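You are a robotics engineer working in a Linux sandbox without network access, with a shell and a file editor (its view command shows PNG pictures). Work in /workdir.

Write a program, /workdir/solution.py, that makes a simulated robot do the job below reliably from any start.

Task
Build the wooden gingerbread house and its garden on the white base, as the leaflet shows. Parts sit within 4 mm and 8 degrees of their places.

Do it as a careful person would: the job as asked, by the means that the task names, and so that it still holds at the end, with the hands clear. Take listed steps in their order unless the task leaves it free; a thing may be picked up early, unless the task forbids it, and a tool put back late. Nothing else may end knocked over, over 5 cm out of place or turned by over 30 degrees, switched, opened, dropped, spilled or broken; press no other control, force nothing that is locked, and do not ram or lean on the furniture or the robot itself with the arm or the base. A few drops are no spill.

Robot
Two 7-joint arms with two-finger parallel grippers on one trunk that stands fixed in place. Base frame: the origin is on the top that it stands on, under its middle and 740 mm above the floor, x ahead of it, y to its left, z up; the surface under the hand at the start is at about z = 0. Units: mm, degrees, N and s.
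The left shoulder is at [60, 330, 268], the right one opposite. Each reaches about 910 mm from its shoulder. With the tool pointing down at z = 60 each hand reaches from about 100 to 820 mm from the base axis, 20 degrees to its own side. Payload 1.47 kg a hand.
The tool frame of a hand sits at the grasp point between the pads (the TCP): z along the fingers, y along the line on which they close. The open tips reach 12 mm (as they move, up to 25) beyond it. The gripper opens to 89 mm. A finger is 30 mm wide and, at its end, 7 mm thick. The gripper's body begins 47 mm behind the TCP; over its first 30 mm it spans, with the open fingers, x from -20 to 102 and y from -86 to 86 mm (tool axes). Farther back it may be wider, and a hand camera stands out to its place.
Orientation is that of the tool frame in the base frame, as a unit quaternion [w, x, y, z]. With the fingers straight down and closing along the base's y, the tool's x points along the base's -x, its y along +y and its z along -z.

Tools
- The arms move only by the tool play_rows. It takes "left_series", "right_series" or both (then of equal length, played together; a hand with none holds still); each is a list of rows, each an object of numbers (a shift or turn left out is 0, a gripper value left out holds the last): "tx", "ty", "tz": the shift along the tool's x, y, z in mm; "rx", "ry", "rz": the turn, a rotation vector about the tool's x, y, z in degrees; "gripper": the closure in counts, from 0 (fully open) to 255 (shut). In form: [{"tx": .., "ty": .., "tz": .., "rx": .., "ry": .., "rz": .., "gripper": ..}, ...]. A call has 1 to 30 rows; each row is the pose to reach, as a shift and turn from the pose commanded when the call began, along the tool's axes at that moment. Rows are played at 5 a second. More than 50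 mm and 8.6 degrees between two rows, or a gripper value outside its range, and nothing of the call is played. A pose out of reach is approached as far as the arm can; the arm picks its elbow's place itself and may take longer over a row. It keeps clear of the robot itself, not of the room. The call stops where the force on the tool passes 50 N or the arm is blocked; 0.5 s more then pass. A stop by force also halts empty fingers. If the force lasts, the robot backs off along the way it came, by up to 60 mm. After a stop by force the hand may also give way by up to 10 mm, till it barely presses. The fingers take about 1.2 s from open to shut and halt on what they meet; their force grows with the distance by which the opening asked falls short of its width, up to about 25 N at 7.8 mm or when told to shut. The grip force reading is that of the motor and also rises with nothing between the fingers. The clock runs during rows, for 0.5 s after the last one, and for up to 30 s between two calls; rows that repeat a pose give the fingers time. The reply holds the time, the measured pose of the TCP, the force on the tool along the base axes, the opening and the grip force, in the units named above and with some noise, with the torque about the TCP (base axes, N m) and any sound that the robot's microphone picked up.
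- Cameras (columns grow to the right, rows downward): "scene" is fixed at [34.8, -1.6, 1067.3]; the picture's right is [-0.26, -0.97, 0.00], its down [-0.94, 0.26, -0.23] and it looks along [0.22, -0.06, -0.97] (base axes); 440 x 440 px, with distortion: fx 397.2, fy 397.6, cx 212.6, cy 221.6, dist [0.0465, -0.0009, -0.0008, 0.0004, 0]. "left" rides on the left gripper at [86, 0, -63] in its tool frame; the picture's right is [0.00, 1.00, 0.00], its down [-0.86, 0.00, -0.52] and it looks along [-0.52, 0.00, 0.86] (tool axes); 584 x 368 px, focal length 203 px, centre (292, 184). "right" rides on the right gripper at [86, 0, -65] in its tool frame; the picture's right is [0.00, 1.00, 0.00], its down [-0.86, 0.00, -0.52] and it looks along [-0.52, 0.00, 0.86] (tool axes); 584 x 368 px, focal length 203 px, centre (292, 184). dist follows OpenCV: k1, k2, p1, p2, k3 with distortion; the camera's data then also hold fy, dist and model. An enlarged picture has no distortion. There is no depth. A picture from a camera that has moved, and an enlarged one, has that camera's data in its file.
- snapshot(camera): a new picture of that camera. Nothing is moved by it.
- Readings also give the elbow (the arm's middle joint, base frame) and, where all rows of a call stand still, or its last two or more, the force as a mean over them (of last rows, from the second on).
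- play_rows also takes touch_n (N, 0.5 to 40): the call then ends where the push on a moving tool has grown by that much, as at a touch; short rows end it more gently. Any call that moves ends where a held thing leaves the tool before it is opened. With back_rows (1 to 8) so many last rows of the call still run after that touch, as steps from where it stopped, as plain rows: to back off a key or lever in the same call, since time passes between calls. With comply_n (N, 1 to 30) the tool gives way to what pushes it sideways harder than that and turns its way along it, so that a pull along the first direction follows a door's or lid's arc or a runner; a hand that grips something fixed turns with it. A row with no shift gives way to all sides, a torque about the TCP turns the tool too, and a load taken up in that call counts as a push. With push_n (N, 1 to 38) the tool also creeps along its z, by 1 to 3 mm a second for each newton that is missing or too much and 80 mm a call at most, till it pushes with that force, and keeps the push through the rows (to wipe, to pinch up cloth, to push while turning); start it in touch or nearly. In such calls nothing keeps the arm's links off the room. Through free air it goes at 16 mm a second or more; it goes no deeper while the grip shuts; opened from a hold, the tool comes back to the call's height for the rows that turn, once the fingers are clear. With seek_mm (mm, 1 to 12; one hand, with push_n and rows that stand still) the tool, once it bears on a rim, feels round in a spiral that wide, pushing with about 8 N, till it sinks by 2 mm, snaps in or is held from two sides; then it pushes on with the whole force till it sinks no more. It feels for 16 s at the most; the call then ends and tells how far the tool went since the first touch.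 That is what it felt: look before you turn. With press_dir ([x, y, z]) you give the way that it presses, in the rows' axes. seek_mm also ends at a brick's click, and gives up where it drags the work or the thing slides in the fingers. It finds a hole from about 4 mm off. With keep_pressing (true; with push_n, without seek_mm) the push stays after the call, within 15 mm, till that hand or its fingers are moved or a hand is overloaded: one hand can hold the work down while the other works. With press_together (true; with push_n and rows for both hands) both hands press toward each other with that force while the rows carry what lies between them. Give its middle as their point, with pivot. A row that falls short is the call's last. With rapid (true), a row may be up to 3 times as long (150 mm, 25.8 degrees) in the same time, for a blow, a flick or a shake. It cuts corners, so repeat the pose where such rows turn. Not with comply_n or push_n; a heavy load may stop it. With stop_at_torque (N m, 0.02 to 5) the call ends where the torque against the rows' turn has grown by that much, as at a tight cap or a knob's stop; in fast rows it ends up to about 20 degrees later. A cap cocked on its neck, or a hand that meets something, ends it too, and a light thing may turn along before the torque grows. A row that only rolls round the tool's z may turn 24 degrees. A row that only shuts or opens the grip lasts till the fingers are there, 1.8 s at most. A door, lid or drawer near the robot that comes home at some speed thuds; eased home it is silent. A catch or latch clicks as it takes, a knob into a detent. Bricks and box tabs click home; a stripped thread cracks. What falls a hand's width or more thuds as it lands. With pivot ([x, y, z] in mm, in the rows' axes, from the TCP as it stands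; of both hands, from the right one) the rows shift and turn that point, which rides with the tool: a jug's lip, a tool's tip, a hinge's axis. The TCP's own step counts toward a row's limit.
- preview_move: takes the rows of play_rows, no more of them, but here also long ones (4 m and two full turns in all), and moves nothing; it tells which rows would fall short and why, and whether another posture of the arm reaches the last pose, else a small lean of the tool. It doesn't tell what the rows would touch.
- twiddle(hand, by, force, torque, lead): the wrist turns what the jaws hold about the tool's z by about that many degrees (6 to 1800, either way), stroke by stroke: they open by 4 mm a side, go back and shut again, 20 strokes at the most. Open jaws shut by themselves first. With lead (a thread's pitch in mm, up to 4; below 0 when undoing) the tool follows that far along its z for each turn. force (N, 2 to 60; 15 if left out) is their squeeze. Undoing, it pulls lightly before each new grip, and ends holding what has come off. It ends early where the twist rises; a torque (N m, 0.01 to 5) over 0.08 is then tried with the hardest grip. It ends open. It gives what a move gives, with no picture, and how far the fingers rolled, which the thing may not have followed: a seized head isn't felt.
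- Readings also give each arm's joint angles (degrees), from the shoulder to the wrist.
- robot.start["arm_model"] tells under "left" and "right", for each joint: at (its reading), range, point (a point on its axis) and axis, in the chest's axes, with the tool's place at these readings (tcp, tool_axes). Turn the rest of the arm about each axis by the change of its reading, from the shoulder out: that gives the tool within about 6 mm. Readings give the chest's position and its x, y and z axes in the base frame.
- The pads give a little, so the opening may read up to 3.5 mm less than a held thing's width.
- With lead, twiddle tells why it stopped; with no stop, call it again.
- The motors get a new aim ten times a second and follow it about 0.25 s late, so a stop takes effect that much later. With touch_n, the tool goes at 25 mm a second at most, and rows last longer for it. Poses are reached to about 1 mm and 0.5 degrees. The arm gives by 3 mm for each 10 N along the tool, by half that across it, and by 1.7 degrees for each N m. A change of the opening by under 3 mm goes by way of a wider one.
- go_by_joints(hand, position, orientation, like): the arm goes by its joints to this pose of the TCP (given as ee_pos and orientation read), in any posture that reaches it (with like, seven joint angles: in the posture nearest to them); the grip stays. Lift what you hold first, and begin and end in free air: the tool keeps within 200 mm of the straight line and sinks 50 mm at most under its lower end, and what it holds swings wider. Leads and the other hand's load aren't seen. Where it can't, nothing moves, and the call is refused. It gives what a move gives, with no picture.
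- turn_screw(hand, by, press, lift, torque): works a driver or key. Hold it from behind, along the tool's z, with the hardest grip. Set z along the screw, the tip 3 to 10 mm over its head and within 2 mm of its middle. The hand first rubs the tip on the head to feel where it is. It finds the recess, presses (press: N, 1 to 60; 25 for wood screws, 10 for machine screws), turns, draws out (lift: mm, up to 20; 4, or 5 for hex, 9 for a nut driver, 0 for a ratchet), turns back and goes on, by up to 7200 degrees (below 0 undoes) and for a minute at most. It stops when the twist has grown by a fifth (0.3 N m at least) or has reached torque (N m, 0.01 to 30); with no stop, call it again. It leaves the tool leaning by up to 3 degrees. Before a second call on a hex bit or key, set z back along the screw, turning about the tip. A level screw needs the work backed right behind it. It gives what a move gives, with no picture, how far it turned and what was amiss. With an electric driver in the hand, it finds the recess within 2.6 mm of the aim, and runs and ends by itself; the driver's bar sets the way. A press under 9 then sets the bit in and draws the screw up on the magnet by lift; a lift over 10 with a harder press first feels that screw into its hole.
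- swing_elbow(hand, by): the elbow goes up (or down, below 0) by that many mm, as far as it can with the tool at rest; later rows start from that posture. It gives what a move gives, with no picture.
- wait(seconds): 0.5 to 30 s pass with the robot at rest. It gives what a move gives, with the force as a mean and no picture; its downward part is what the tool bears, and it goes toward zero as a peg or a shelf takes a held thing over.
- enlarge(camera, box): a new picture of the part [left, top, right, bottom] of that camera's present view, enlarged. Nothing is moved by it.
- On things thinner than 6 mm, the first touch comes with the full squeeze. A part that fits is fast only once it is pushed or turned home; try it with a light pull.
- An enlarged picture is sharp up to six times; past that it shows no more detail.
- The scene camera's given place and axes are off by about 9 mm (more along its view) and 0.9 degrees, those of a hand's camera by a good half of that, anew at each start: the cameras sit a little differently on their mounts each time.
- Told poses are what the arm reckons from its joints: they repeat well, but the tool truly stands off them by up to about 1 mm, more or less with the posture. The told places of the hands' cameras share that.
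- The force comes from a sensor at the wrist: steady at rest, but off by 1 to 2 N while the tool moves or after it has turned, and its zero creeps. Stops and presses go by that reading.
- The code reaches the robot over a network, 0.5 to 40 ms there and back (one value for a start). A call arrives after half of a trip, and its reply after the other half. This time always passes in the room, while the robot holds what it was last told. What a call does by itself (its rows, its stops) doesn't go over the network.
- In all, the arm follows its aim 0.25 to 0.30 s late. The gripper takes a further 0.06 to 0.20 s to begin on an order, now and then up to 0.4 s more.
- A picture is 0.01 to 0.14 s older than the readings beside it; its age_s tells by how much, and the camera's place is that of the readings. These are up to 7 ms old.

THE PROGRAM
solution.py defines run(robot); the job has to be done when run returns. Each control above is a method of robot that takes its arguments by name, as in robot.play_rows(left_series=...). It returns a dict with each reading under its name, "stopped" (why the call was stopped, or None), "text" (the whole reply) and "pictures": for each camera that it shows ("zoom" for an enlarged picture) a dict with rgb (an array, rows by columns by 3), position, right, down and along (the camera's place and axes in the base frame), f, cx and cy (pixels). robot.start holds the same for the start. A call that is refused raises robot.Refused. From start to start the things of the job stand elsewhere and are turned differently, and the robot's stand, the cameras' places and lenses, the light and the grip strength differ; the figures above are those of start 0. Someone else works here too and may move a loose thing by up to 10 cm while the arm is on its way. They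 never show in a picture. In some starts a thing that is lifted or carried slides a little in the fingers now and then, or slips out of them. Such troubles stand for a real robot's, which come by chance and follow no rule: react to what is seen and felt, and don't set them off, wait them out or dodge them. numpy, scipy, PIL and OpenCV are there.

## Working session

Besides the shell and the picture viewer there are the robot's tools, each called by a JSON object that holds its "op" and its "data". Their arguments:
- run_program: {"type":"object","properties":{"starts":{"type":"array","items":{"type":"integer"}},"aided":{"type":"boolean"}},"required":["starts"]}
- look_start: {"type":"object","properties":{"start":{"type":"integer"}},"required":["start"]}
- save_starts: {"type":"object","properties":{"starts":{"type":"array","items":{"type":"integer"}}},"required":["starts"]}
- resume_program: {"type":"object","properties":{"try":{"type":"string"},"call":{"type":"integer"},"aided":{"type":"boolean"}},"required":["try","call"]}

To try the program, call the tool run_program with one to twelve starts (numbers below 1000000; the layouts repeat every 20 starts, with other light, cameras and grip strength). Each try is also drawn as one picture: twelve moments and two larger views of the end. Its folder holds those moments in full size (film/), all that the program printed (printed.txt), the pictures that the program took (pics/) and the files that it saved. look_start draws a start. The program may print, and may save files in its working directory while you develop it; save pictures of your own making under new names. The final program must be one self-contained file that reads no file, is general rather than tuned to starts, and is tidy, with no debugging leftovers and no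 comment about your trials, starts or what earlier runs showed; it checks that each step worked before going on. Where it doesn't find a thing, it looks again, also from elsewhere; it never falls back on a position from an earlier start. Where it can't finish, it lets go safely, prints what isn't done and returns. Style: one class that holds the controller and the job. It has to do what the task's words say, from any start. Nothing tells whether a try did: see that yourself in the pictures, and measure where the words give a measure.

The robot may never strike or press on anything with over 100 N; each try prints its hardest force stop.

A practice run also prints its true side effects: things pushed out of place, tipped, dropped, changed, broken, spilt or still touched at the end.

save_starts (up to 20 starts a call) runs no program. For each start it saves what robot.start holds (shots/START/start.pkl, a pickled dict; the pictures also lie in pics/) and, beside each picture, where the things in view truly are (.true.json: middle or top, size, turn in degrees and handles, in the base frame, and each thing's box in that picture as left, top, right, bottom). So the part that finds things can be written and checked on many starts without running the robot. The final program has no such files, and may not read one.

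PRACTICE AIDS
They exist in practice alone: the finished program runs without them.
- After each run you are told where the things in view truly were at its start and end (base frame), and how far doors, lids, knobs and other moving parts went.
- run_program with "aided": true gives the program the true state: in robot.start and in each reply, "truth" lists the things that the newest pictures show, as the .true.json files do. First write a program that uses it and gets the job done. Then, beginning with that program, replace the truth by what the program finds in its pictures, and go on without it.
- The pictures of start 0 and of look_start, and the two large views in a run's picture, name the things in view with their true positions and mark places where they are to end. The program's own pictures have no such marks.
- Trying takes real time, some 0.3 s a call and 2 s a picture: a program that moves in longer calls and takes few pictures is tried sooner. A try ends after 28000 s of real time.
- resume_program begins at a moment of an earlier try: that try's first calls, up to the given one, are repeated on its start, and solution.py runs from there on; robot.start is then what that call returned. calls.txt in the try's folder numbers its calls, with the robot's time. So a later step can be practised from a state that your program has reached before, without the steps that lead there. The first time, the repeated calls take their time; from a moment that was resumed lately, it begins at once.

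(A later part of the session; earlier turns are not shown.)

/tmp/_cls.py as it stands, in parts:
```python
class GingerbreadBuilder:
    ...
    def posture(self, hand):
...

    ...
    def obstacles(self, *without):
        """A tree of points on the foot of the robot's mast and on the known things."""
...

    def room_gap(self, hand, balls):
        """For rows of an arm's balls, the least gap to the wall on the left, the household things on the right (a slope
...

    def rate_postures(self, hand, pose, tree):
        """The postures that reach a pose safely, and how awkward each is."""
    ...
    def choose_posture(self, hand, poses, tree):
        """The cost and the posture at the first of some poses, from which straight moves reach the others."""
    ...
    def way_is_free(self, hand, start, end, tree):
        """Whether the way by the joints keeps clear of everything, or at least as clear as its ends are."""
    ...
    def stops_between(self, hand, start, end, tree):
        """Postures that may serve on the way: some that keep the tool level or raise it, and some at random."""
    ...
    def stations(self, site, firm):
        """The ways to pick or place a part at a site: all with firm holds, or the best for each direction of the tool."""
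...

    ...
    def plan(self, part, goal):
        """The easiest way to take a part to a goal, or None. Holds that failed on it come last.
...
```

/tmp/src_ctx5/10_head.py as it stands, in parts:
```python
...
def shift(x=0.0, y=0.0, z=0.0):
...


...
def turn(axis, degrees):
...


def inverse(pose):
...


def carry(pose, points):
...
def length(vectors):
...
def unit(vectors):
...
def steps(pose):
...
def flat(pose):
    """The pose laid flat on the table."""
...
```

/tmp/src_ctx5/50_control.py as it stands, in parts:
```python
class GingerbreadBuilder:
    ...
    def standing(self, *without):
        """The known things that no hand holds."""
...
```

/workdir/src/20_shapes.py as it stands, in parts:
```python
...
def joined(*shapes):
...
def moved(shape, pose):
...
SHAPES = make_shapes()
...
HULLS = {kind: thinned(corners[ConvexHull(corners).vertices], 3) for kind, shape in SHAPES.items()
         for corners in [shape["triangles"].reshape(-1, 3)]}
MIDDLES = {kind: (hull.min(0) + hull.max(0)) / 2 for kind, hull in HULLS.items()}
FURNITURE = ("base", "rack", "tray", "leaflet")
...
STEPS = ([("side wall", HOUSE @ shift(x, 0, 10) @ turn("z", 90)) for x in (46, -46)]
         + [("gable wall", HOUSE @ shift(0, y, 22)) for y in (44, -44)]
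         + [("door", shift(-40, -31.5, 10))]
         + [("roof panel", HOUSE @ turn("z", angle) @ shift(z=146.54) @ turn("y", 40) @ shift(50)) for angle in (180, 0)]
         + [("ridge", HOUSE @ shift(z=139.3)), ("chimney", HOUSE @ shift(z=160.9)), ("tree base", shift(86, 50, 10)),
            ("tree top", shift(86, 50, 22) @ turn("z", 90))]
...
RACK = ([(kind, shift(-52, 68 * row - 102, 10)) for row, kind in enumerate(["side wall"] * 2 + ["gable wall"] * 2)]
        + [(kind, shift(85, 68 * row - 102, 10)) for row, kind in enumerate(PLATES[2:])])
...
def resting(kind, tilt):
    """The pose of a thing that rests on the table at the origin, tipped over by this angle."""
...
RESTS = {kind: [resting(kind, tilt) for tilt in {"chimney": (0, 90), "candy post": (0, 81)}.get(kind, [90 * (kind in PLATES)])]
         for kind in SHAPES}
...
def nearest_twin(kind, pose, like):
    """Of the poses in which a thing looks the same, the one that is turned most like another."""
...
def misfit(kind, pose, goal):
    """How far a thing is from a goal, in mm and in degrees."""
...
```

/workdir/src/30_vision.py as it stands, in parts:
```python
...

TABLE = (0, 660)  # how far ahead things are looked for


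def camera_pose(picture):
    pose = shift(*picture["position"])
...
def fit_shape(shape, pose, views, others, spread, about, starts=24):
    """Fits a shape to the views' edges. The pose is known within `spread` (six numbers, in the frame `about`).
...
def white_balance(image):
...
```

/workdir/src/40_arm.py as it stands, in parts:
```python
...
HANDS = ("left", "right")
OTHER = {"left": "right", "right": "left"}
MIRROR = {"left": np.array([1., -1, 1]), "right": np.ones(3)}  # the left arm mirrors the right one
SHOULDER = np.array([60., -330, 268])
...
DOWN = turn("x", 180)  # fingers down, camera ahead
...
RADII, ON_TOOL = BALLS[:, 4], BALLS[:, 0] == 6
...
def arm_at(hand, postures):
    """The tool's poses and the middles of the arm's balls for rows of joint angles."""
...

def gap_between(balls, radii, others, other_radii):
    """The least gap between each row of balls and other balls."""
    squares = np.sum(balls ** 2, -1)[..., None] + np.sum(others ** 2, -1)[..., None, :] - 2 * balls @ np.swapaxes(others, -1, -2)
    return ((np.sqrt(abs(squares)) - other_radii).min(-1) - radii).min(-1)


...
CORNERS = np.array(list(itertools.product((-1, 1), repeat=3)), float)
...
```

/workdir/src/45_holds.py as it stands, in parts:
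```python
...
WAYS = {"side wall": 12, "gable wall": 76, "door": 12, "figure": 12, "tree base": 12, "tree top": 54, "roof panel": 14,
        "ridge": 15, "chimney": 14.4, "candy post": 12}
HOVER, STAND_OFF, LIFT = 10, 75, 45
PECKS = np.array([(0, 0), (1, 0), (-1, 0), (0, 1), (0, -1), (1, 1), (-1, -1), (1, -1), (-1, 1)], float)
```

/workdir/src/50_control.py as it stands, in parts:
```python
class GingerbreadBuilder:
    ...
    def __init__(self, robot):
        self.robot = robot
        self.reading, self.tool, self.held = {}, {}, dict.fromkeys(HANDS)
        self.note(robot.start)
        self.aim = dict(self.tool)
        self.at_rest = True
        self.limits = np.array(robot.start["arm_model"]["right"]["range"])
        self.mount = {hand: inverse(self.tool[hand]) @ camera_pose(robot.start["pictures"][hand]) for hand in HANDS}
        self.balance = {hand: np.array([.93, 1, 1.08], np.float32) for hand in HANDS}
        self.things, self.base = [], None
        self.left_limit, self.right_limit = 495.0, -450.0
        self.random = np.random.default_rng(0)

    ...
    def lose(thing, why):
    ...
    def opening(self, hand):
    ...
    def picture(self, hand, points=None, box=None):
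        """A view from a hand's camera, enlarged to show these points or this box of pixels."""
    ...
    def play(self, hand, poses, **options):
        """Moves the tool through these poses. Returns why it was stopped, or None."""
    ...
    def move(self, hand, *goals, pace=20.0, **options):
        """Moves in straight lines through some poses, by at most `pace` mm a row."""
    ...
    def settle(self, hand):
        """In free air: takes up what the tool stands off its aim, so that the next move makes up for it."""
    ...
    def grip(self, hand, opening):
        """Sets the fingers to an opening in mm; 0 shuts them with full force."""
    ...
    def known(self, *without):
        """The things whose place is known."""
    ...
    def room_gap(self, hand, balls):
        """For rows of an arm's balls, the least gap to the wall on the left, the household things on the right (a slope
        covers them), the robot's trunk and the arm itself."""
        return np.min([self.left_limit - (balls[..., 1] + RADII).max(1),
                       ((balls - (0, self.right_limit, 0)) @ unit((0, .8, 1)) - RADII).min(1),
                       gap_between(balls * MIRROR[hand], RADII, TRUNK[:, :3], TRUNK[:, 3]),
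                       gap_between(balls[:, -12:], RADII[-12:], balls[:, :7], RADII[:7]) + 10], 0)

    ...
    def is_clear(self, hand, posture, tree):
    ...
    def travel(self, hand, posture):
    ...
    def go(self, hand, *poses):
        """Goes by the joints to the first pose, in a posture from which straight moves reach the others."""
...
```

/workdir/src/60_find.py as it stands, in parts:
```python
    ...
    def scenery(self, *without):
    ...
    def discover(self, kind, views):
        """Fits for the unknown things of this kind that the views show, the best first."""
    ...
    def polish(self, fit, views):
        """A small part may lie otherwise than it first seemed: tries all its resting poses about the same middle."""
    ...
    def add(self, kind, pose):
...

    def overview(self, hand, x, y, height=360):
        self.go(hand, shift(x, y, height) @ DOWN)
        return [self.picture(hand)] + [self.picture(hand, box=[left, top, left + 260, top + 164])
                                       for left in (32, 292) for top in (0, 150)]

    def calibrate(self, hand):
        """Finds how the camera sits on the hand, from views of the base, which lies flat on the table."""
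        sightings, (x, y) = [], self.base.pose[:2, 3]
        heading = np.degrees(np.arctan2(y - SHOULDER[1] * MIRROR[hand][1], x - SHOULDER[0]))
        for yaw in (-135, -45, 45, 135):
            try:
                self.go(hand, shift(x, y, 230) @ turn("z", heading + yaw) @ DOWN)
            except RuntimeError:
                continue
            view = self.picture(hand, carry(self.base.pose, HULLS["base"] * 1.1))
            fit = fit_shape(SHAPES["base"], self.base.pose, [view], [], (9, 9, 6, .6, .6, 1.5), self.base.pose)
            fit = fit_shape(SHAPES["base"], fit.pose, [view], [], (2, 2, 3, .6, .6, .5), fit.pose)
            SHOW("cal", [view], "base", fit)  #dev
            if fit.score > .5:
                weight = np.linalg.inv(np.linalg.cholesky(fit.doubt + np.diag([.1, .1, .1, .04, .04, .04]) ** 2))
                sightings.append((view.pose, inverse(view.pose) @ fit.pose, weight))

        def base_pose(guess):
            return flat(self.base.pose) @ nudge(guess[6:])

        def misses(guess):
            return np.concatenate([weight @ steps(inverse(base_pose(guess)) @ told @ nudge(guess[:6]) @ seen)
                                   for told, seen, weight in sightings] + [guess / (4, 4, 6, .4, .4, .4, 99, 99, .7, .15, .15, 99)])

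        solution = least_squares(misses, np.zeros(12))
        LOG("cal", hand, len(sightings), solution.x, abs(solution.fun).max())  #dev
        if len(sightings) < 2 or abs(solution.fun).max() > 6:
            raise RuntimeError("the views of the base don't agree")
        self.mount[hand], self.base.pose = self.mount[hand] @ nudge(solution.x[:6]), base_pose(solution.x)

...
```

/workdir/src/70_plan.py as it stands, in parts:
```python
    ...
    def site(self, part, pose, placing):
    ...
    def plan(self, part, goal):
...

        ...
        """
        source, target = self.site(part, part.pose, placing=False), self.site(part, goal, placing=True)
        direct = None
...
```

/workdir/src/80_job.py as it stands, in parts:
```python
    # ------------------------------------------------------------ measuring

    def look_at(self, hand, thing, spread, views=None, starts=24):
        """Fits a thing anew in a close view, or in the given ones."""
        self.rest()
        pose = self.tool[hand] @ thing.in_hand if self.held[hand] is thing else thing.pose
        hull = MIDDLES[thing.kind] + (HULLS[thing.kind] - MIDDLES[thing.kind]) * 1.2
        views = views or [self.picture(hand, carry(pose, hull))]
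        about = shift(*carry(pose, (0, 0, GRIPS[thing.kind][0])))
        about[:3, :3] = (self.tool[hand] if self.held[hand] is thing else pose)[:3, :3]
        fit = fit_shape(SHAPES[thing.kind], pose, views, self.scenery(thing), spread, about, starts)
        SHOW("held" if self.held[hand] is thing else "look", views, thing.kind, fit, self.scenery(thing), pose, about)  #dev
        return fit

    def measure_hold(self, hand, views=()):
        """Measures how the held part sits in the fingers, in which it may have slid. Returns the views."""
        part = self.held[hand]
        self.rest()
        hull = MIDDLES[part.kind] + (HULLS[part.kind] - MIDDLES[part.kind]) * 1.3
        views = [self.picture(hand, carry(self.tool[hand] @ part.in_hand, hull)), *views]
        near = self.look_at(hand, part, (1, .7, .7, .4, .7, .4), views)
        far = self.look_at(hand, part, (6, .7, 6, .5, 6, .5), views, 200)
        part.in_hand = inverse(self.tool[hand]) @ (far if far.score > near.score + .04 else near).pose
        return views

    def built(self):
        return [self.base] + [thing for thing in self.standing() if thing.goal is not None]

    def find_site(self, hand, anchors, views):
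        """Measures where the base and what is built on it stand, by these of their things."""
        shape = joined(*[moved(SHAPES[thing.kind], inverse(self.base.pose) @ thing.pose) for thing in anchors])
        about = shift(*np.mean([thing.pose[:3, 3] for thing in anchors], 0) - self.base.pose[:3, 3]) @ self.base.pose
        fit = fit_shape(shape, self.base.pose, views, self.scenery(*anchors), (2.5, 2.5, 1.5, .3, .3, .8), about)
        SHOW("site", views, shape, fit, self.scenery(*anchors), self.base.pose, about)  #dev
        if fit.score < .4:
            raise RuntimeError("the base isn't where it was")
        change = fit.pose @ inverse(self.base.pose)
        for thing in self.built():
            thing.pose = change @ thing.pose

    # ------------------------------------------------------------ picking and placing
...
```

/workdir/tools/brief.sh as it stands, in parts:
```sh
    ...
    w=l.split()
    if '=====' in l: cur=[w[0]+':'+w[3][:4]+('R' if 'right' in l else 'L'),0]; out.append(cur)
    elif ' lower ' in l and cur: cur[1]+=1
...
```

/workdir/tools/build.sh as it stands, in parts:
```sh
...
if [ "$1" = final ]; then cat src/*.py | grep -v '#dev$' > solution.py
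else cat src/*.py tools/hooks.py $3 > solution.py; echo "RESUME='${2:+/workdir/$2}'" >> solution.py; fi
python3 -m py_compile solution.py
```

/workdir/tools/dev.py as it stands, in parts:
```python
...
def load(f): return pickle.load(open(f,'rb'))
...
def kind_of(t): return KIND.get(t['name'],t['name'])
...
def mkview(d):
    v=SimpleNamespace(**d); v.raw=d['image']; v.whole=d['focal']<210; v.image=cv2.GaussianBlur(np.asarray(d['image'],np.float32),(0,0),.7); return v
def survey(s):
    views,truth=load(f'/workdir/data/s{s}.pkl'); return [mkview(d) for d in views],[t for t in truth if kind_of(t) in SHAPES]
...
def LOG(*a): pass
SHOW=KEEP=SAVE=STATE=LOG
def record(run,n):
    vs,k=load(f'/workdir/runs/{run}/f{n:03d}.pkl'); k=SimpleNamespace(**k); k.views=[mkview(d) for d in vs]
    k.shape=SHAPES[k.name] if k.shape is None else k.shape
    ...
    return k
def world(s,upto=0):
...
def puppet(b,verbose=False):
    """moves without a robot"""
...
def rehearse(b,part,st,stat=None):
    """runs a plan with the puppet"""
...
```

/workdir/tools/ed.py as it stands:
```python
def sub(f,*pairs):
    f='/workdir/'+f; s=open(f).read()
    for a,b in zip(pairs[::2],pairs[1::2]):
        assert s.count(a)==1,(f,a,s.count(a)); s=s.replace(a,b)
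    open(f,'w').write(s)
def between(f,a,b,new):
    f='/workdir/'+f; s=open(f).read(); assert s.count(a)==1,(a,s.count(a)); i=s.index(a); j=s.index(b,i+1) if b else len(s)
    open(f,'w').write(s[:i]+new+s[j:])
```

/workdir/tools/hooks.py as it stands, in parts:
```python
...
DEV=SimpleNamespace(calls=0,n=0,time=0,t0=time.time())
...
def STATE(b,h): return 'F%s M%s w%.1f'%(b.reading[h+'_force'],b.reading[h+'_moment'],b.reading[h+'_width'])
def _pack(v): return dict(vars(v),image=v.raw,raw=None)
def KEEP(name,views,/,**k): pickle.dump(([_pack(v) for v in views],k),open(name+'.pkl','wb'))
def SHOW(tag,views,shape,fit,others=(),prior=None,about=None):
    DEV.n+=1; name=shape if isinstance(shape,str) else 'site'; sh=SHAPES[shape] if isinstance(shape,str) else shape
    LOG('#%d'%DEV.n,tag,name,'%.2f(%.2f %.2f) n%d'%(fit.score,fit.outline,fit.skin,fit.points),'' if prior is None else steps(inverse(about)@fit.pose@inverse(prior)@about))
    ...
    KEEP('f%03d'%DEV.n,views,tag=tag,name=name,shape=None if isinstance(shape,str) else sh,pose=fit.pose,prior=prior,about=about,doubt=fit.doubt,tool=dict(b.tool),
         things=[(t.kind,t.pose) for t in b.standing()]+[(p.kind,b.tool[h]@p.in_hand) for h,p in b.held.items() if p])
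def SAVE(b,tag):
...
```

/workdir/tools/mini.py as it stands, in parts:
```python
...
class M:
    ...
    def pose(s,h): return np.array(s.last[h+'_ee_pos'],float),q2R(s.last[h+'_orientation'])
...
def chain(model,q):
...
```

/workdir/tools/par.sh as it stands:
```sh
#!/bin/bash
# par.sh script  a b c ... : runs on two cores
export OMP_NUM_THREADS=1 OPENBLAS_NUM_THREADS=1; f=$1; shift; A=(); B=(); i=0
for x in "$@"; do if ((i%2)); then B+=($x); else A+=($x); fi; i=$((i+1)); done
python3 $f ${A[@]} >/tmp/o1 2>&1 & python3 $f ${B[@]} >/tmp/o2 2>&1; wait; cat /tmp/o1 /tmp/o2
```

```bash
cd /workdir; cat > /tmp/t.py <<'E'
exec(open('/workdir/tools/dev.py').read())
b=puppet(world(14,4),True); t=[t for t in b.things if t.kind=='door'][0]
p=b.plan(t,b.base.pose@STEPS[4][1]); print(b.left_limit, steps(t.pose))
try: rehearse(b,t,p.stations)
except RuntimeError as e:
    q=b.posture('left'); B=arm_at('left',q)[1]; print(e,q,b.tool['left'][:3,3],b.room_gap('left',B),b.held['left'] is not None)
    tree=b.obstacles(t)
    for P in p.stations[0].poses+p.stations[1].poses[:1]:
        Q,c=b.rate_postures('left',P,tree); print(len(Q),np.c_[Q,c][np.argsort(c)[::max(len(c)//4,1)]].round())
E
OMP_NUM_THREADS=1 timeout 300 python3 /tmp/t.py | cut -c1-200
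```

```text
745.0 [259.  393.   10.5   0.    0.  -80. ]
   left [-14. -25.  -1. 155.  -2.  66.  -4.] [296. 399. 140.] arm gap 223 room 134 zmin 140 zmax 353
there is no free way for the left arm [-14.14 -26.35  -1.57 160.59  -2.42  60.72  -4.  ] [276.44 396.07 112.21] [119.31] True
72 [[-14. -25.  -1. 155.  -2.  66.  -4.   8.]
 [ 26. -33. -41. 154. -21.  70.  14.  23.]
 [-79. -50.  60. 152.  36.  79. -40.  30.]
 [ 67. -82. -67. 148. -54. 105.  50.  60.]]
113 [[ -15.  -18.   -1.  164.   -2.   50.   -4.   21.]
 [  46.  -41.  -68.  161.  -42.   64.   28.   46.]
 [  94.   60. -103.  159.   54.   76.  -50.   58.]
 [  52.   76.  -94.  144. -116.  -83.  100.  116.]
 [-129.  -84.   84.  145. -113.  -90.   96.  162.]]
84 [[ -14.  -26.   -2.  161.   -2.   61.   -4.   17.]
 [ -58.  -35.   44.  160.   23.   65.  -26.   34.]
 [  52.  -62.  -66.  156.  -48.   85.   38.   47.]
 [  70. -102.  -69.  152.  -63.  119.   58.   87.]]
63 [[  41.  -13.    0.  144.  -13.   60.  -42.    5.]
 [ -16.  -23.   56.  144.    8.   59.  -60.   21.]
 [ -33.  -40.   70.  143.   27.   64.  -76.   30.]
 [ 131.  -68.  -71.  137.  -61.  101.    0.   46.]
 [ -80.  -76.   77.  121. -122.  -88.   66.  146.]]
```

```bash
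cd /workdir; sed -i '/for P in p.stations/,$d' /tmp/t.py; cat >> /tmp/t.py <<'E'
    e=b.choose_posture('left',p.stations[1].poses,tree)[1]; R=arm_at('right',b.posture('right'))[1]
    print(e,b.posture('right'),b.tool['right'][:3,3],[gap_between(arm_at('left',x)[1],RADII,R,RADII) for x in (q,e)],tree.query(arm_at('left',e)[1][0,8:])[0]-RADII[8:])
    S=b.stops_between('left',q,e,tree); print(len(S),sum(b.way_is_free('left',q,s,tree) for s in S),sum(b.way_is_free('left',s,e,tree) for s in S))
    print([(t.kind,t.pose[:3,3].round()) for t in b.things if t.kind in FURNITURE])
E
OMP_NUM_THREADS=1 timeout 300 python3 /tmp/t.py | cut -c1-250
```

```text
745.0 [259.  393.   10.5   0.    0.  -80. ]
   left [-14. -25.  -1. 155.  -2.  66.  -4.] [296. 399. 140.] arm gap 223 room 134 zmin 140 zmax 353
there is no free way for the left arm [-14.14 -26.35  -1.57 160.59  -2.42  60.72  -4.  ] [276.44 396.07 112.21] [119.31] True
[ 41.01 -12.91   0.37 143.58 -13.09  59.83 -42.  ] [  44.3    4.4    4.8   93.9   -0.4   81.8 -130.8] [388.8  47.3 337.2] [array([231.26]), array([-36.2])] [448.89 438.55 415.75 392.89 348.11 303.21 260.97 213.74 211.79 219.81 161.43  76.8   46.12  4
35 13 1
[('base', array([374., 199.,   0.])), ('rack', array([343., 495.,   0.]))]
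```

```bash
cd /workdir; python3 - <<'E'
exec(open('tools/ed.py').read())
sub('src/50_control.py','unit((0, .8, 1)) - RADII).min(1)','unit((0, .8, 1)) - RADII)[:, 8:].min(1)')
E
timeout 570 tools/par.sh tools/t_plan.py 14 2; python3 - <<'E'
exec(open('/workdir/tools/dev.py').read())
for s in range(20):
    T=load(f'data/truth{s}.pkl'); F=load(f'data/found{s}.pkl')
    ry=[f for f in F if f.kind=='rack'][0].pose[1,3]; L=[f for f in F if f.kind=='leaflet']
    P=np.array([t['centre'] for t in T if kind_of(t) in('roof panel','ridge','chimney','candy post')])
    print(s,len(P),'rack y %.0f'%ry,'loose x %.0f..%.0f y %.0f..%.0f (%.0f)'%(P[:,0].min(),P[:,0].max(),P[:,1].min(),P[:,1].max(),P[:,1].min()-ry),'leaf',L[0].pose[:2,3].round(),end=' | ' if s%2==0 else '\n')
E
```

```text
14  21s
2  25s
0 6 rack y 212 loose x 182..478 y -549..-292 (-761) leaf [529. -24.] | 1 6 rack y 182 loose x 167..496 y -504..-203 (-686) leaf [ 516. -104.]
2 6 rack y 408 loose x 173..429 y -269..18 (-677) leaf [532. 129.] | 3 6 rack y 318 loose x 156..524 y -369..-181 (-687) leaf [533.  30.]
4 6 rack y 314 loose x 180..509 y -398..-73 (-712) leaf [533.  31.] | 5 6 rack y 319 loose x 132..447 y -352..-75 (-671) leaf [533.  20.]
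6 6 rack y 315 loose x 183..500 y -447..-68 (-762) leaf [533.  31.] | 7 6 rack y 265 loose x 152..433 y -474..-242 (-739) leaf [483. -20.]
8 6 rack y 209 loose x 225..527 y -499..-292 (-708) leaf [533. -70.] | 9 6 rack y 402 loose x 180..425 y -316..70 (-718) leaf [530. 145.]
10 6 rack y 207 loose x 167..490 y -521..-124 (-728) leaf [533. -70.] | 11 6 rack y 316 loose x 191..488 y -334..-121 (-650) leaf [524.  14.]
12 6 rack y 219 loose x 168..447 y -521..-165 (-740) leaf [ 527. -100.] | 13 6 rack y 196 loose x 144..375 y -525..-292 (-721) leaf [482. -94.]
14 6 rack y 496 loose x 157..519 y -236..113 (-732) leaf [524. 236.] | 15 6 rack y 224 loose x 113..382 y -530..-79 (-754) leaf [ 483. -113.]
16 6 rack y 361 loose x 106..375 y -370..-142 (-731) leaf [483.  80.] | 17 6 rack y 169 loose x 127..388 y -587..-339 (-756) leaf [ 484. -119.]
18 6 rack y 301 loose x 187..513 y -355..-127 (-656) leaf [533.  30.] | 19 6 rack y 310 loose x 164..495 y -394..-182 (-704) leaf [535.  24.]
```

```bash
cd /workdir; python3 - <<'E'
exec(open('tools/ed.py').read())
sub('src/70_plan.py','''        source, target = self.site(''','''        self.right_limit = min(self.right_limit, part.pose[1, 3] - 70)
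        source, target = self.site(''')
between('src/60_find.py','    def overview(','    def calibrate','''    def look_down(self, hand, x, y, z, yaw=None):
        """Brings the hand over a place, with its camera ahead or turned by `yaw` from outward. Returns whether it got there."""
        outward = np.degrees(np.arctan2(y - SHOULDER[1] * MIRROR[hand][1], x - SHOULDER[0]))
        pose, tree = shift(x, y, z) @ turn("z", 0 if yaw is None else outward + yaw) @ DOWN, self.obstacles()
        cost, posture = self.choose_posture(hand, [pose], tree)
        if cost > 200 or not self.is_clear(hand, posture, tree):
            return False
        self.travel(hand, posture)
        return True

    def overview(self, x, y, height=360, hands=None):
        """Views of the table round a place: a whole picture and its middle in four enlarged ones."""
        for hand in hands or handiest(x, y):
            if self.look_down(hand, x, y, height):
                return [self.picture(hand)] + [self.picture(hand, box=[left, top, left + 260, top + 164])
                                               for left in (32, 292) for top in (0, 150)]
        return []

    def close_view(self, hand, thing, margin=1.2):
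        self.rest()
        return self.picture(hand, carry(thing.pose, MIDDLES[thing.kind] + (HULLS[thing.kind] - MIDDLES[thing.kind]) * margin))

    def look_round(self, thing, *others):
        """Close views of a thing, and of others, from two sides above it."""
        (x, y, z), points = carry(thing.pose, MIDDLES[thing.kind]), self.obstacles().data
        height = points[length(points[:, :2] - (x, y)) < 120, 2].max(initial=z + 50) + 70
        for hand in handiest(x, y):
            views = []
            for yaw in (-50, 50, 130, -130):
                if self.look_down(hand, x, y, height, yaw):
                    views += [self.close_view(hand, each, 1.1) for each in others] + [self.close_view(hand, thing, 1.5)]
                if len(views) > len(others) + 1:
                    return views
        return views

''')
between('src/60_find.py','        heading = np.degrees(np.arctan2(y - SHOULDER','            fit = fit_shape(SHAPES["base"], self.base.pose','''        for yaw in (-135, -45, 45, 135):
            if not self.look_down(hand, x, y, 230, yaw):
                continue
            view = self.close_view(hand, self.base, 1.1)
''')
between('src/60_find.py','    def survey(',None,'''    def find_furniture(self, kind, views):
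        """Finds one of the large things in these views, or else in new ones."""
        for views in itertools.chain([views], (self.overview(*place) for place in LOOKOUTS)):
            fits = self.discover(kind, views)
            LOG(kind, [round(fit.score, 2) for fit in fits])  #dev
            if fits and fits[0].score > .2:
                return self.add(kind, flat(fits[0].pose))
        raise RuntimeError(f"the {kind} can't be found")

    def survey(self):
        """Finds what stands on the table, and calibrates both cameras on the way."""
        self.things, views = [], {}
        for hand, sides in (("right", (-110, -400)), ("left", (40, 330))):
            self.grip(hand, 89)
            views[hand] = [view for y in sides for view in self.overview(400, y, hands=[hand])]
            self.balance[hand][:] = white_balance(views[hand][0].image)
        middle = views["right"][:5] + views["left"][:5]
        self.base = self.find_furniture("base", middle)
        self.find_furniture("leaflet", middle)
        for hand in HANDS:
            self.calibrate(hand)
            for view in views[hand]:
                view.pose = view.tool @ self.mount[hand]
        KEEP("survey", views["right"] + views["left"])  #dev
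        rack = self.find_furniture("rack", views["left"])
        self.left_limit, self.right_limit = max(self.left_limit, rack.pose[1, 3] + 250), rack.pose[1, 3] - 850
        for kind, pose in RACK:
            self.add(kind, rack.pose @ pose)
        for fit in self.discover("tray", views["right"])[:1]:
            LOG("tray", fit.score)  #dev
            self.add("tray", flat(fit.pose))
        loose = views["right"] + views["left"][:5]
        for kind in ("roof panel", "ridge", "candy post", "chimney"):
            fits = [fit for fit in self.discover(kind, loose) if fit.score > .15]
            for index in range(sum(each == kind for each, _ in STEPS)):
                self.add(kind, self.polish(fits[index], loose).pose if index < len(fits) else None)
            LOG(kind, [round(fit.score, 2) for fit in fits[:4]])  #dev
        self.surveyed = True

    def find(self, part):
        """Looks for a part where it was last seen and then all over the table, and makes sure of it from close by."""
        places = [] if part.last_place is None else [(np.clip(part.last_place[0] + ahead, 240, 420), part.last_place[1], 300)
                                                     for ahead in (20, -60)]
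        for place in places + LOOKOUTS:
            views = self.overview(*place)
            KEEP(f"find{DEV.calls}", views, kind=part.kind, things=self.things, last=part.last_place)  #dev
            for fit in [fit for fit in self.discover(part.kind, views)[:3] if fit.score > .2]:
                close = self.look_round(fit)
                better = self.polish(self.refit(fit, close, (6, 6, 8, 8, 8, 8), 150), close)
                LOG("NOTE find", part.kind, fit.score, better.score, steps(better.pose))  #dev
                if better.score > SURE:
                    part.pose, part.tried = better.pose, []
                    return
        raise RuntimeError(f"a {part.kind} can't be found")

''')
sub('src/30_vision.py','looked for\n','''looked for
LOOKOUTS = [(300, -250), (300, 250), (300, 0), (420, -450), (420, 400), (420, -120), (420, 120)]
SURE = .48  # the least score of a fit in close views that is believed
''')
sub('src/40_arm.py','def gap_between','''def handiest(x, y):
    """Both hands, first the one that is more at ease over this place."""
    return sorted(HANDS, key=lambda hand: abs(length((SHOULDER * MIRROR[hand])[:2] - (x, y)) - 370))


def gap_between''')
sub('src/50_control.py','self.things, self.base = [], None','self.things, self.base, self.surveyed = [], None, False')
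open('src/80_job.py','w').write('''    # ------------------------------------------------------------ measuring

    def refit(self, thing, views, spread, starts=24, pose=None, about=None):
        """Fits a thing anew in these views, from its known pose or a given one."""
        pose = thing.pose if pose is None else pose
        about = pose @ shift(*MIDDLES[thing.kind]) if about is None else about
        fit = fit_shape(SHAPES[thing.kind], pose, views, self.scenery(thing), spread, about, starts)
        SHOW("held" if any(thing is each for each in self.held.values()) else "look", views, thing.kind, fit, (), pose, about)  #dev
        fit.kind = thing.kind
        return fit

    def put(self, part, pose):
        """Takes note of a part's pose, also within the hand that holds it."""
        part.pose = pose
        for hand in HANDS:
            if self.held[hand] is part:
                part.in_hand = inverse(self.tool[hand]) @ pose

    def measure_hold(self, hand, views=()):
        """Measures how the held part sits in the fingers: as it was gripped, as it was last seen, or slid. Returns the views."""
        part = self.held[hand]
        views, tool = [self.close_view(hand, part, 1.3), *views], self.tool[hand]
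        falling = tool @ shift(z=12) @ turn("y", np.degrees(np.arctan2(-tool[2, 0], -tool[2, 2])))
        guesses = [(tool @ part.as_gripped, (.5, .5, .4, .4, .6, .4), 24, 0), (tool @ part.as_gripped, (5, .7, 6, .5, 6, .5), 200, .08),
                   (shift(*3 * falling[:3, 2]) @ part.pose, (.7, .5, 6, .4, 1.5, .4), 100, .03)]
        fits = [(self.refit(part, views, spread, starts, pose, falling), doubt) for pose, spread, starts, doubt in guesses]
        self.put(part, max(fits, key=lambda each: each[0].score - each[1])[0].pose)
        LOG("hold", steps(part.in_hand @ inverse(part.as_gripped)))  #dev
        return views

    def built(self):
        return [self.base] + [thing for thing in self.things if thing.goal is not None]

    def find_site(self, anchors, views):
        """Measures where the base and what is built on it stand, by these of their things."""
        shape = joined(*[moved(SHAPES[thing.kind], inverse(self.base.pose) @ thing.pose) for thing in anchors])
        about = shift(*np.mean([thing.pose[:3, 3] for thing in anchors], 0) - self.base.pose[:3, 3]) @ self.base.pose
        fit = fit_shape(shape, self.base.pose, views, self.scenery(*anchors), (2.5, 2.5, 1.5, .3, .3, .8), about)
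        SHOW("site", views, shape, fit, self.scenery(*anchors), self.base.pose, about)  #dev
        if fit.score < .4:
            raise RuntimeError("the base isn't where it was")
        change = fit.pose @ inverse(self.base.pose)
        for thing in self.built():
            thing.pose = change @ thing.pose

    def check(self, part, views):
        """Makes sure that a part sits at its goal: in these views, or if they leave doubt, from two sides."""
        for spread, starts, tolerance in (((1, 1, 4, 2, 2, 2), 40, (2, 4)), ((4, 4, 6, 6, 6, 6), 150, (3.2, 6.5))):
            views = views or self.look_round(part, self.base)
            self.find_site([thing for thing in self.built() if thing is not part], views)
            fit, views = self.refit(part, views, spread, starts), None
            LOG("placed", part.kind, steps(inverse(part.pose) @ fit.pose))  #dev
            if fit.score > SURE and (misfit(part.kind, fit.pose, part.pose) < tolerance).all():
                return
            LOG("NOTE doubt", part.kind, fit.score, misfit(part.kind, fit.pose, part.pose))  #dev
        part.pose, part.goal = fit.pose, None
        if fit.score < SURE:
            raise self.lose(part, "isn't in its place")
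        raise RuntimeError(f"the {part.kind} doesn't sit right")

    # ------------------------------------------------------------ picking

    def sight(self, part, station):
        """Brings the open hand close to its hold, and measures the part on the way, from two sides if there is room."""
        hand, tree, views = station.hand, self.obstacles(), []
        self.grip(hand, station.opening + 30)
        self.put(part, nearest_twin(part.kind, part.pose, station.pose))
        posture = self.choose_posture(hand, station.poses, self.obstacles(part))[1]
        for rolled in sorted((posture + np.eye(7)[6] * roll for roll in (-75, 75)), key=lambda each: length(each - self.posture(hand))):
            if abs(rolled[6]) < 170 and self.way_is_free(hand, posture, rolled, tree):
                self.travel(hand, rolled)
                views.append(self.close_view(hand, part, 1.3))
                break
        self.travel(hand, posture)
        for spread, starts in (((5, 5, 4, 3, 3, 3), 100), ((1, 1, 1, 1, 1, 1), 24)):
            views.append(self.close_view(hand, part))
            fit = self.refit(part, views, spread, starts)
            if min(fit.score, fit.latest + .1) < SURE:
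                raise RuntimeError("the hand-over failed") if self.held[OTHER[hand]] else self.lose(part, "isn't where it was")
            self.put(part, fit.pose)
            self.move(hand, part.pose @ station.hold.pose @ shift(z=-38))

    def pick(self, part, station):
        """Takes a part between the fingers, from where it lies or from the other hand."""
        hand = station.hand
        self.sight(part, station)
        self.grip(hand, station.opening)
        self.settle(hand)
        tool = part.pose @ station.hold.pose
        if self.move(hand, tool @ shift(z=-32), tool, pace=3, touch_n=5):
            raise RuntimeError(f"the hand met something on its way to the {part.kind}")
        self.grip(hand, 0)
        self.rest()
        LOG("grasp", steps(inverse(self.aim[hand]) @ self.tool[hand]), STATE(self, hand))  #dev
        if abs(self.opening(hand) - station.hold.width) > 3.6:
            self.grip(hand, station.opening)
            raise RuntimeError(f"the fingers didn't get hold of the {part.kind}")
        part.in_hand = part.as_gripped = inverse(self.tool[hand]) @ part.pose
        self.held = {hand: part, OTHER[hand]: None}

    def lift(self, hand, goal):
        """Lifts a part just gripped: along its own axis out of a slot or a bad seat at its goal, else straight up."""
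        part = self.held[hand]
        seated = (misfit(part.kind, part.pose, goal) < (WAYS[part.kind] + 5, 15)).all()
        way = goal[:3, 2] if seated else part.pose[:3, 2] if part.pose[2, 2] > .97 else np.array([0, 0, 1])
        for distance, pace in ((16, 4), (max(LIFT, seated * WAYS[part.kind] + 20) - 16, 15)):
            if self.move(hand, shift(*way * distance) @ self.aim[hand], pace=pace):
                raise RuntimeError(f"the {part.kind} is stuck")
        self.measure_hold(hand)

    def hand_over(self, part, giving, meeting):
        self.go(giving.hand, *meeting.giver_poses)
        self.measure_hold(giving.hand)
        self.pick(part, meeting)
        self.grip(giving.hand, giving.hold.openings[-1])
        self.move(giving.hand, self.aim[giving.hand] @ shift(z=-110), pace=12)
        self.measure_hold(meeting.hand)

    # ------------------------------------------------------------ placing

    def lower(self, hand, goal):
        """Lowers the held part toward its goal for as long as it sinks. Returns where it stops, seen from the goal."""
        part = self.held[hand]
        way, place = WAYS[part.kind], (inverse(goal) @ part.pose)[:3, 3]
        while True:
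            heights = [place[2]]
            while heights[-1] > -8:
                heights.append(heights[-1] - (3 if 6 < heights[-1] < way - 5 else 1))
            self.play(hand, [shift(*goal[:3, 2] * (height - place[2])) @ self.aim[hand] for height in heights[1:]], touch_n=5.5)
            place = (inverse(goal) @ part.pose)[:3, 3]
            LOG("lower", steps(inverse(goal) @ part.pose), STATE(self, hand))  #dev
            if not 1.5 < place[2] < min(heights[0] - 1, way - 1):
                return place

    def looks_home(self, hand, goal):
        """Whether a part that sinks no further is home all the same, because it sits lower in the fingers than thought."""
        part = self.held[hand]
        views = [self.close_view(hand, part, 1.3)]
        home, short = (self.refit(part, views, (.4, .4, 1, .6, .6, .6), pose=pose) for pose in (goal, part.pose))
        return home.score > max(short.score - .02, .35) and misfit(part.kind, home.pose, goal)[0] < 1.5

    def seat(self, hand, goal, stride, pecks):
        """Feels for the part's seat round about a goal. Returns whether the part is home."""
        part = self.held[hand]
        way, deepest, tried = WAYS[part.kind], np.array([0, 0, np.inf]), []
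        for _ in range(pecks):
            spots = [spot for spot in deepest[:2] + stride * PECKS if all(length(spot - each) > .6 * stride for each in tried)]
            if not spots:
                break
            tried.append(spots[0])
            above = goal @ shift(*spots[0], way + 3) @ inverse(part.in_hand)
            self.move(hand, above, pace=4)
            self.settle(hand)
            self.move(hand, above)
            place = self.lower(hand, goal)
            if place[2] < 2.2 or place[2] < min(way - 2, 14) and self.looks_home(hand, goal):
                return True
            deepest = place if place[2] < deepest[2] - .7 else deepest
            self.move(hand, shift(*goal[:3, 2] * max(way + 3 - place[2], 3)) @ self.tool[hand], pace=4)
            if place[2] > way + 2.5:
                break
        return False

    def line_up(self, hand):
        """Measures the held part and its site in the same pictures."""
        part = self.held[hand]
        self.rest()
        foot, eye = carry(part.pose, HULLS[part.kind][HULLS[part.kind][:, 2] < 2]), (self.tool[hand] @ self.mount[hand])[:3, 3]
        close = self.picture(hand, foot[length(foot - eye).argmin()] - HOVER / 2 * part.pose[:3, 2] + 14 * CORNERS)
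        views = self.measure_hold(hand, [close]) + [self.close_view(hand, self.base, 1)]
        self.find_site([self.base] if WAYS[part.kind] == 12 else
                       [thing for thing in self.built() if thing.kind == "ridge" or part.kind != "chimney"], views)

    def place(self, part, station, goal):
        hand = station.hand
        self.go(hand, *station.poses)
        twin = inverse(self.base.pose) @ nearest_twin(part.kind, self.base.pose @ goal, station.pose)
        for stride, pecks in ((1.3, 5), (1.3, 11), (2, 11), (1.6, 11)):
            self.move(hand, self.base.pose @ twin @ shift(z=WAYS[part.kind] + HOVER) @ inverse(part.in_hand), pace=15)
            self.line_up(hand)
            SAVE(self, "hover")  #dev
            if self.seat(hand, self.base.pose @ twin, stride, pecks):
                break
        else:
            self.move(hand, station.poses[0])
            raise RuntimeError(f"the {part.kind} doesn't go in")
        part.pose, part.goal, self.held[hand] = self.base.pose @ twin, goal, None
        self.grip(hand, station.opening)
        self.move(hand, self.aim[hand] @ shift(z=-55), pace=10)
        self.grip(hand, 60)
        self.check(part, [self.close_view(hand, self.base, 1), self.close_view(hand, part)])

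    def set_down(self, hand):
        """Puts the held part on a free spot of the table, or failing that on whatever is below it."""
        part, width = self.held[hand], self.opening(hand)
        hold = SimpleNamespace(cost=0, pose=inverse(part.in_hand), width=width, openings=[min(width + 9, 89)])
        spots = np.mgrid[160:440:40, self.right_limit + 150:self.left_limit - 100:40, 0:1].reshape(3, -1).T
        room = np.minimum(self.obstacles(part).query(spots + (0, 0, 10))[0], length(HULLS[part.kind] - MIDDLES[part.kind]).max() + 25)
        poses = itertools.product(spots[np.argsort(length(spots - part.pose[:3, 3]) / 50 - room)[:8]],
                                  [resting(part.kind, 0), RESTS[part.kind][-1]], range(0, 360, 45))
        stations = (self.station(hand, hold, self.site(part, shift(*spot) @ turn("z", yaw) @ rest, placing=False))
                    for spot, rest, yaw in poses)
        station = next(filter(None, stations), None)
        if station:
            self.go(hand, *station.poses[::-1])
        drop = carry(part.pose, HULLS[part.kind])[:, 2].min() + 6
        self.move(hand, shift(z=-drop) @ self.aim[hand], pace=3, touch_n=3)
        self.held[hand] = None
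        self.grip(hand, hold.openings[0])

    def free_hands(self):
        """Lets go of what is held, and backs the hands away from what they are near."""
        for hand in sorted(HANDS, key=lambda each: bool(self.held[each])):
            if self.held[hand]:
                self.set_down(hand)
            if not self.is_clear(hand, self.posture(hand), self.obstacles()):
                self.move(hand, self.aim[hand] @ shift(z=-130 if self.held[OTHER[hand]] else -STAND_OFF), pace=10)

    # ------------------------------------------------------------ the job

    def steps_left(self):
        return [(kind, goal) for kind, goal in STEPS if not any(thing.goal is goal for thing in self.things)]

    def do_step(self, kind, goal):
        SAVE(self, "step")  #dev
        parts = [thing for thing in self.things if thing.kind == kind and thing.goal is None]
        for part in parts:
            if part.pose is None:
                self.find(part)
        plan = min(filter(None, (self.plan(part, self.base.pose @ goal) for part in parts)), key=cost_of, default=None)
        if not plan:
            raise [self.lose(part, "can't be taken as it lies") for part in parts][0]
        part, (*takings, placing) = plan.part, plan.stations
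        LOG("=====", kind, "-".join(each.hand for each in takings), plan.cost, steps(takings[0].hold.pose))  #dev
        part.tried += [(each.hand, each.poses[1]) for each in (takings[0], placing)]
        self.pick(part, takings[0])
        self.lift(takings[0].hand, self.base.pose @ goal)
        for giving, meeting in zip(takings, takings[1:]):
            self.hand_over(part, giving, meeting)
        self.place(part, placing, goal)

    def inspect(self):
        """Checks once more the parts that the later steps may have disturbed."""
        views = self.look_round(self.base)
        for part in self.built():
            if part.kind in ("roof panel", "ridge", "chimney", "tree top", "candy post", "figure"):
                self.check(part, views)

    def build(self):
        """Works through the steps. After a failure it goes on from whatever state things are in, a few times for each step."""
        failures = []
        while not failures or failures.count(failures[-1]) < ATTEMPTS:
            try:
                self.free_hands()
                if not self.surveyed:
                    self.survey()
                for kind, goal in self.steps_left():
                    self.do_step(kind, goal)
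                self.inspect()
                break
            except (RuntimeError, self.robot.Refused) as trouble:
                LOG("FAIL", trouble); SAVE(self, "fail")  #dev
                print(f"Trouble: {trouble}")
                failures.append(len(self.steps_left()))
        self.retire()
        left = [kind for kind, _ in self.steps_left()]
        print("Not done: " + ", ".join(left) if left else "The house and its garden are built.")

    def retire(self):
        """Ends with both hands empty and well above the table."""
        try:
            self.free_hands()
            for hand in HANDS:
                self.look_down(hand, 340, -280 * MIRROR[hand][1], 330)
        except (RuntimeError, self.robot.Refused) as trouble:
            print(f"The hands couldn't be withdrawn: {trouble}")


''')
sub('src/45_holds.py','PECKS =','ATTEMPTS = 7\nPECKS =')
sub('tools/hooks.py',"[(t.kind,t.pose) for t in b.standing()]+[(p.kind,b.tool[h]@p.in_hand) for h,p in b.held.items() if p]","[(t.kind,t.pose) for t in b.known()]",
"def _pack(v): return dict(vars(v),image=v.raw,raw=None)","""def _pack(v):
    if not hasattr(v,'file'):
        DEV.v=getattr(DEV,'v',0)+1; v.file='v%04d.pkl'%DEV.v; pickle.dump(dict(vars(v),image=v.raw,raw=None),open(v.file,'wb'))
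    return v.file""")
sub('tools/dev.py',"k.views=[mkview(d) for d in vs]","k.views=kept(run,vs)","def record(","def kept(run,vs): return [mkview(load(f'/workdir/runs/{run}/{d}') if isinstance(d,str) else d) for d in vs]\ndef record(")
sub('tools/brief.sh',"('R' if 'right' in l else 'L')","''.join(x[0].upper() for x in w[4].split('-'))")
E
du -sh runs; df -h . | tail -1; tools/build.sh dev
```

```text
2.9G	runs
/dev/vda        252G  4.5G   77G   6% /
```

{"op": "run_program", "data": {"starts": [22,29,30,41]}}

```text
start 22: the program ran to its end; ended at 333 s after 325 calls; force stops 0; side effects: none; picture: runs/027_start22/film.png
truly, at the start (base frame, mm): snow base middle [184.0, 154.0, 11.0], turned 0.0 degrees; side wall middle [334.0, 458.0, 54.0], turned -87.0 degrees; side wall middle [266.0, 454.0, 54.0], turned -87.0 degrees; gable wall middle [470.0, 464.0, 72.0], turned -87.0 degrees; gable wall middle [402.0, 461.0, 72.0], turned -87.0 degrees; roof panel middle [186.0, -154.0, 19.0], turned 9.0 degrees; roof panel middle [429.0, -61.0, 33.0], turned -89.0 degrees; icing ridge middle [173.0, 18.0, 19.0], turned -91.0 degrees; chimney middle [390.0, -181.0, 26.0], turned 39.0 degrees; toy door middle [273.0, 318.0, 42.0], turned -87.0 degrees; tree base middle [409.0, 324.0, 43.0], turned -87.0 degrees; tree top middle [477.0, 328.0, 51.0], turned -87.0 degrees; cookie figure middle [341.0, 321.0, 50.0], turned -87.0 degrees; candy post middle [348.0, -208.0, 40.0], turned -19.0 degrees; candy post middle [248.0, -269.0, 30.0], turned -152.0 degrees; gingerbread house leaflet middle [630.0, 130.0, 133.0], turned -90.0 degrees
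truly, at the end (base frame, mm): snow base middle [184.0, 154.0, 11.0], turned 0.0 degrees; side wall middle [334.0, 458.0, 54.0], turned -87.0 degrees; side wall middle [266.0, 454.0, 54.0], turned -87.0 degrees; gable wall middle [470.0, 464.0, 72.0], turned -87.0 degrees; gable wall middle [402.0, 461.0, 72.0], turned -87.0 degrees; roof panel middle [186.0, -154.0, 19.0], turned 9.0 degrees; roof panel middle [429.0, -61.0, 33.0], turned -89.0 degrees; icing ridge middle [173.0, 18.0, 19.0], turned -91.0 degrees; chimney middle [390.0, -181.0, 26.0], turned 39.0 degrees; toy door middle [273.0, 318.0, 42.0], turned -87.0 degrees; tree base middle [409.0, 324.0, 43.0], turned -87.0 degrees; tree top middle [477.0, 328.0, 51.0], turned -87.0 degrees; cookie figure middle [341.0, 321.0, 50.0], turned -87.0 degrees; candy post middle [348.0, -208.0, 40.0], turned -19.0 degrees; candy post middle [248.0, -269.0, 30.0], turned -152.0 degrees; wall board middle [371.0, 407.0, 11.0], turned -87.0 degrees
Trouble: the views of the base don't agree
Trouble: the views of the base don't agree
Trouble: the views of the base don't agree
Trouble: the views of the base don't agree
Trouble: the views of the base don't agree
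Trouble: the views of the base don't agree
Trouble: the views of the base don't agree
Not done: side wall, side wall, gable wall, gable wall, door, roof panel, roof panel, ridge, chimney, tree base, tree top, candy post, candy post, figure

start 29: the program ran to its end; ended at 759 s after 586 calls; force stops 0; side effects: none; picture: runs/027_start29/film.png
truly, at the start (base frame, mm): snow base middle [355.0, 130.0, 11.0], turned -90.0 degrees; side wall middle [324.0, 454.0, 54.0], turned -89.0 degrees; side wall middle [256.0, 454.0, 54.0], turned -89.0 degrees; gable wall middle [460.0, 456.0, 72.0], turned -89.0 degrees; gable wall middle [392.0, 455.0, 72.0], turned -89.0 degrees; roof panel middle [180.0, -149.0, 19.0], turned -21.0 degrees; roof panel middle [425.0, -92.0, 33.0], turned -90.0 degrees; icing ridge middle [400.0, -185.0, 29.0], turned -90.0 degrees; chimney middle [183.0, -275.0, 11.0], turned 58.0 degrees; toy door middle [257.0, 317.0, 42.0], turned -89.0 degrees; tree base middle [393.0, 318.0, 43.0], turned -89.0 degrees; tree top middle [461.0, 319.0, 51.0], turned -89.0 degrees; cookie figure middle [325.0, 317.0, 50.0], turned -89.0 degrees; candy post middle [207.0, 70.0, 30.0], turned 100.0 degrees; wall board middle [358.0, 403.0, 11.0], turned -89.0 degrees; gingerbread house leaflet middle [627.0, 144.0, 133.0], turned -91.0 degrees
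truly, at the end (base frame, mm): snow base middle [355.0, 130.0, 11.0], turned -90.0 degrees; side wall middle [381.0, 216.0, 54.0], turned 180.0 degrees; side wall middle [380.0, 124.0, 54.0], turned 180.0 degrees; gable wall middle [336.0, 170.0, 84.0], turned -90.0 degrees; gable wall middle [425.0, 170.0, 84.0], turned 90.0 degrees; roof panel middle [381.0, 123.0, 124.0], turned 90.0 degrees; roof panel middle [381.0, 217.0, 124.0], turned -90.0 degrees; icing ridge middle [471.0, -14.0, 19.0], turned 169.0 degrees; chimney middle [183.0, -275.0, 11.0], turned 58.0 degrees; toy door middle [323.0, 170.0, 42.0], turned 90.0 degrees; tree base middle [393.0, 318.0, 43.0], turned -89.0 degrees; tree top middle [461.0, 319.0, 51.0], turned -89.0 degrees; cookie figure middle [325.0, 317.0, 50.0], turned -89.0 degrees; candy post middle [207.0, 70.0, 30.0], turned 100.0 degrees; candy post middle [244.0, -316.0, 30.0], turned 104.0 degrees; wall board middle [358.0, 403.0, 11.0], turned -89.0 degrees
Trouble: the ridge slipped out of the fingers
Trouble: the ridge isn't where it was
Trouble: the ridge isn't where it was
Trouble: the ridge isn't where it was
Trouble: the ridge isn't where it was
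Trouble: the ridge isn't where it was
Trouble: the ridge isn't where it was
Not done: ridge, chimney, tree base, tree top, candy post, candy post, figure

start 30: the program ran to its end; ended at 807 s after 637 calls; force stops 0; side effects: none; picture: runs/027_start30/film.png
truly, at the start (base frame, mm): snow base middle [207.0, -48.0, 11.0], turned 3.0 degrees; side wall middle [325.0, 258.0, 54.0], turned -89.0 degrees; side wall middle [257.0, 257.0, 54.0], turned -89.0 degrees; gable wall middle [461.0, 261.0, 72.0], turned -89.0 degrees; gable wall middle [393.0, 260.0, 72.0], turned -89.0 degrees; roof panel middle [285.0, -292.0, 33.0], turned -90.0 degrees; roof panel middle [440.0, -124.0, 13.0], turned -62.0 degrees; icing ridge middle [490.0, -376.0, 23.0], turned 0.0 degrees; chimney middle [325.0, -521.0, 11.0], turned -10.0 degrees; toy door middle [260.0, 120.0, 42.0], turned -89.0 degrees; tree base middle [396.0, 123.0, 43.0], turned -89.0 degrees; tree top middle [464.0, 124.0, 51.0], turned -89.0 degrees; cookie figure middle [328.0, 121.0, 50.0], turned -89.0 degrees; candy post middle [291.0, -423.0, 40.0], turned 149.0 degrees; candy post middle [167.0, -279.0, 30.0], turned 148.0 degrees; gingerbread house leaflet middle [630.0, -70.0, 133.0], turned -90.0 degrees
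truly, at the end (base frame, mm): snow base middle [207.0, -48.0, 11.0], turned 3.0 degrees; side wall middle [212.0, -22.0, 54.0], turned -87.0 degrees; side wall middle [119.0, -28.0, 54.0], turned -87.0 degrees; gable wall middle [163.0, 19.0, 84.0], turned 3.0 degrees; gable wall middle [168.0, -69.0, 84.0], turned -177.0 degrees; roof panel middle [119.0, -28.0, 124.0], turned -177.0 degrees; roof panel middle [212.0, -22.0, 124.0], turned 3.0 degrees; icing ridge middle [165.0, -25.0, 158.0], turned -177.0 degrees; chimney middle [166.0, -25.0, 177.0], turned -86.0 degrees; toy door middle [168.0, -81.0, 42.0], turned -176.0 degrees; tree base middle [289.0, 7.0, 43.0], turned -177.0 degrees; tree top middle [289.0, 7.0, 63.0], turned -87.0 degrees; cookie figure middle [287.0, -101.0, 50.0], turned 4.0 degrees; candy post middle [123.0, -127.0, 40.0], turned 92.0 degrees; candy post middle [219.0, -121.0, 40.0], turned 54.0 degrees; wall board middle [360.0, 207.0, 11.0], turned -89.0 degrees
The house and its garden are built.

start 41: the program ran to its end; ended at 1667 s after 1430 calls; force stops 0; side effects: none; picture: runs/027_start41/film.png
truly, at the start (base frame, mm): snow base middle [295.0, -77.0, 11.0], turned 0.0 degrees; side wall middle [313.0, 234.0, 54.0], turned -90.0 degrees; side wall middle [245.0, 234.0, 54.0], turned -90.0 degrees; gable wall middle [449.0, 235.0, 72.0], turned -90.0 degrees; gable wall middle [381.0, 235.0, 72.0], turned -90.0 degrees; roof panel middle [282.0, -290.0, 33.0], turned -92.0 degrees; roof panel middle [496.0, -435.0, 22.0], turned 63.0 degrees; icing ridge middle [167.0, -455.0, 25.0], turned 98.0 degrees; chimney middle [337.0, -459.0, 26.0], turned 13.0 degrees; toy door middle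 [246.0, 97.0, 42.0], turned -90.0 degrees; tree base middle [382.0, 98.0, 43.0], turned -90.0 degrees; tree top middle [450.0, 98.0, 51.0], turned -90.0 degrees; cookie figure middle [314.0, 97.0, 50.0], turned -90.0 degrees; candy post middle [443.0, -202.0, 8.0], turned 9.0 degrees; candy post middle [291.0, -504.0, 30.0], turned -74.0 degrees; gingerbread house leaflet middle [614.0, -102.0, 133.0], turned -89.0 degrees
truly, at the end (base frame, mm): snow base middle [296.0, -77.0, 11.0], turned 0.0 degrees; side wall middle [210.0, -52.0, 54.0], turned -90.0 degrees; side wall middle [302.0, -51.0, 54.0], turned -90.0 degrees; gable wall middle [256.0, -8.0, 84.0], turned -180.0 degrees; gable wall middle [256.0, -95.0, 84.0], turned 180.0 degrees; roof panel middle [209.0, -51.0, 124.0], turned 180.0 degrees; roof panel middle [303.0, -51.0, 124.0], turned 180.0 degrees; icing ridge middle [256.0, -50.0, 158.0], turned 180.0 degrees; chimney middle [256.0, -50.0, 177.0], turned 0.0 degrees; toy door middle [256.0, -108.0, 42.0], turned -180.0 degrees; tree base middle [382.0, -27.0, 43.0], turned 0.0 degrees; tree top middle [382.0, -27.0, 63.0], turned -90.0 degrees; cookie figure middle [373.0, -135.0, 50.0], turned 0.0 degrees; candy post middle [303.0, -151.0, 40.0], turned 109.0 degrees; candy post middle [207.0, -151.0, 40.0], turned -84.0 degrees; wall board middle [347.0, 183.0, 11.0], turned -90.0 degrees
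Trouble: the candy post isn't in its place
Trouble: a candy post can't be found
Trouble: a candy post can't be found
Trouble: a candy post can't be found
Trouble: a candy post can't be found
Trouble: a candy post can't be found
Trouble: a candy post can't be found
Not done: candy post
```

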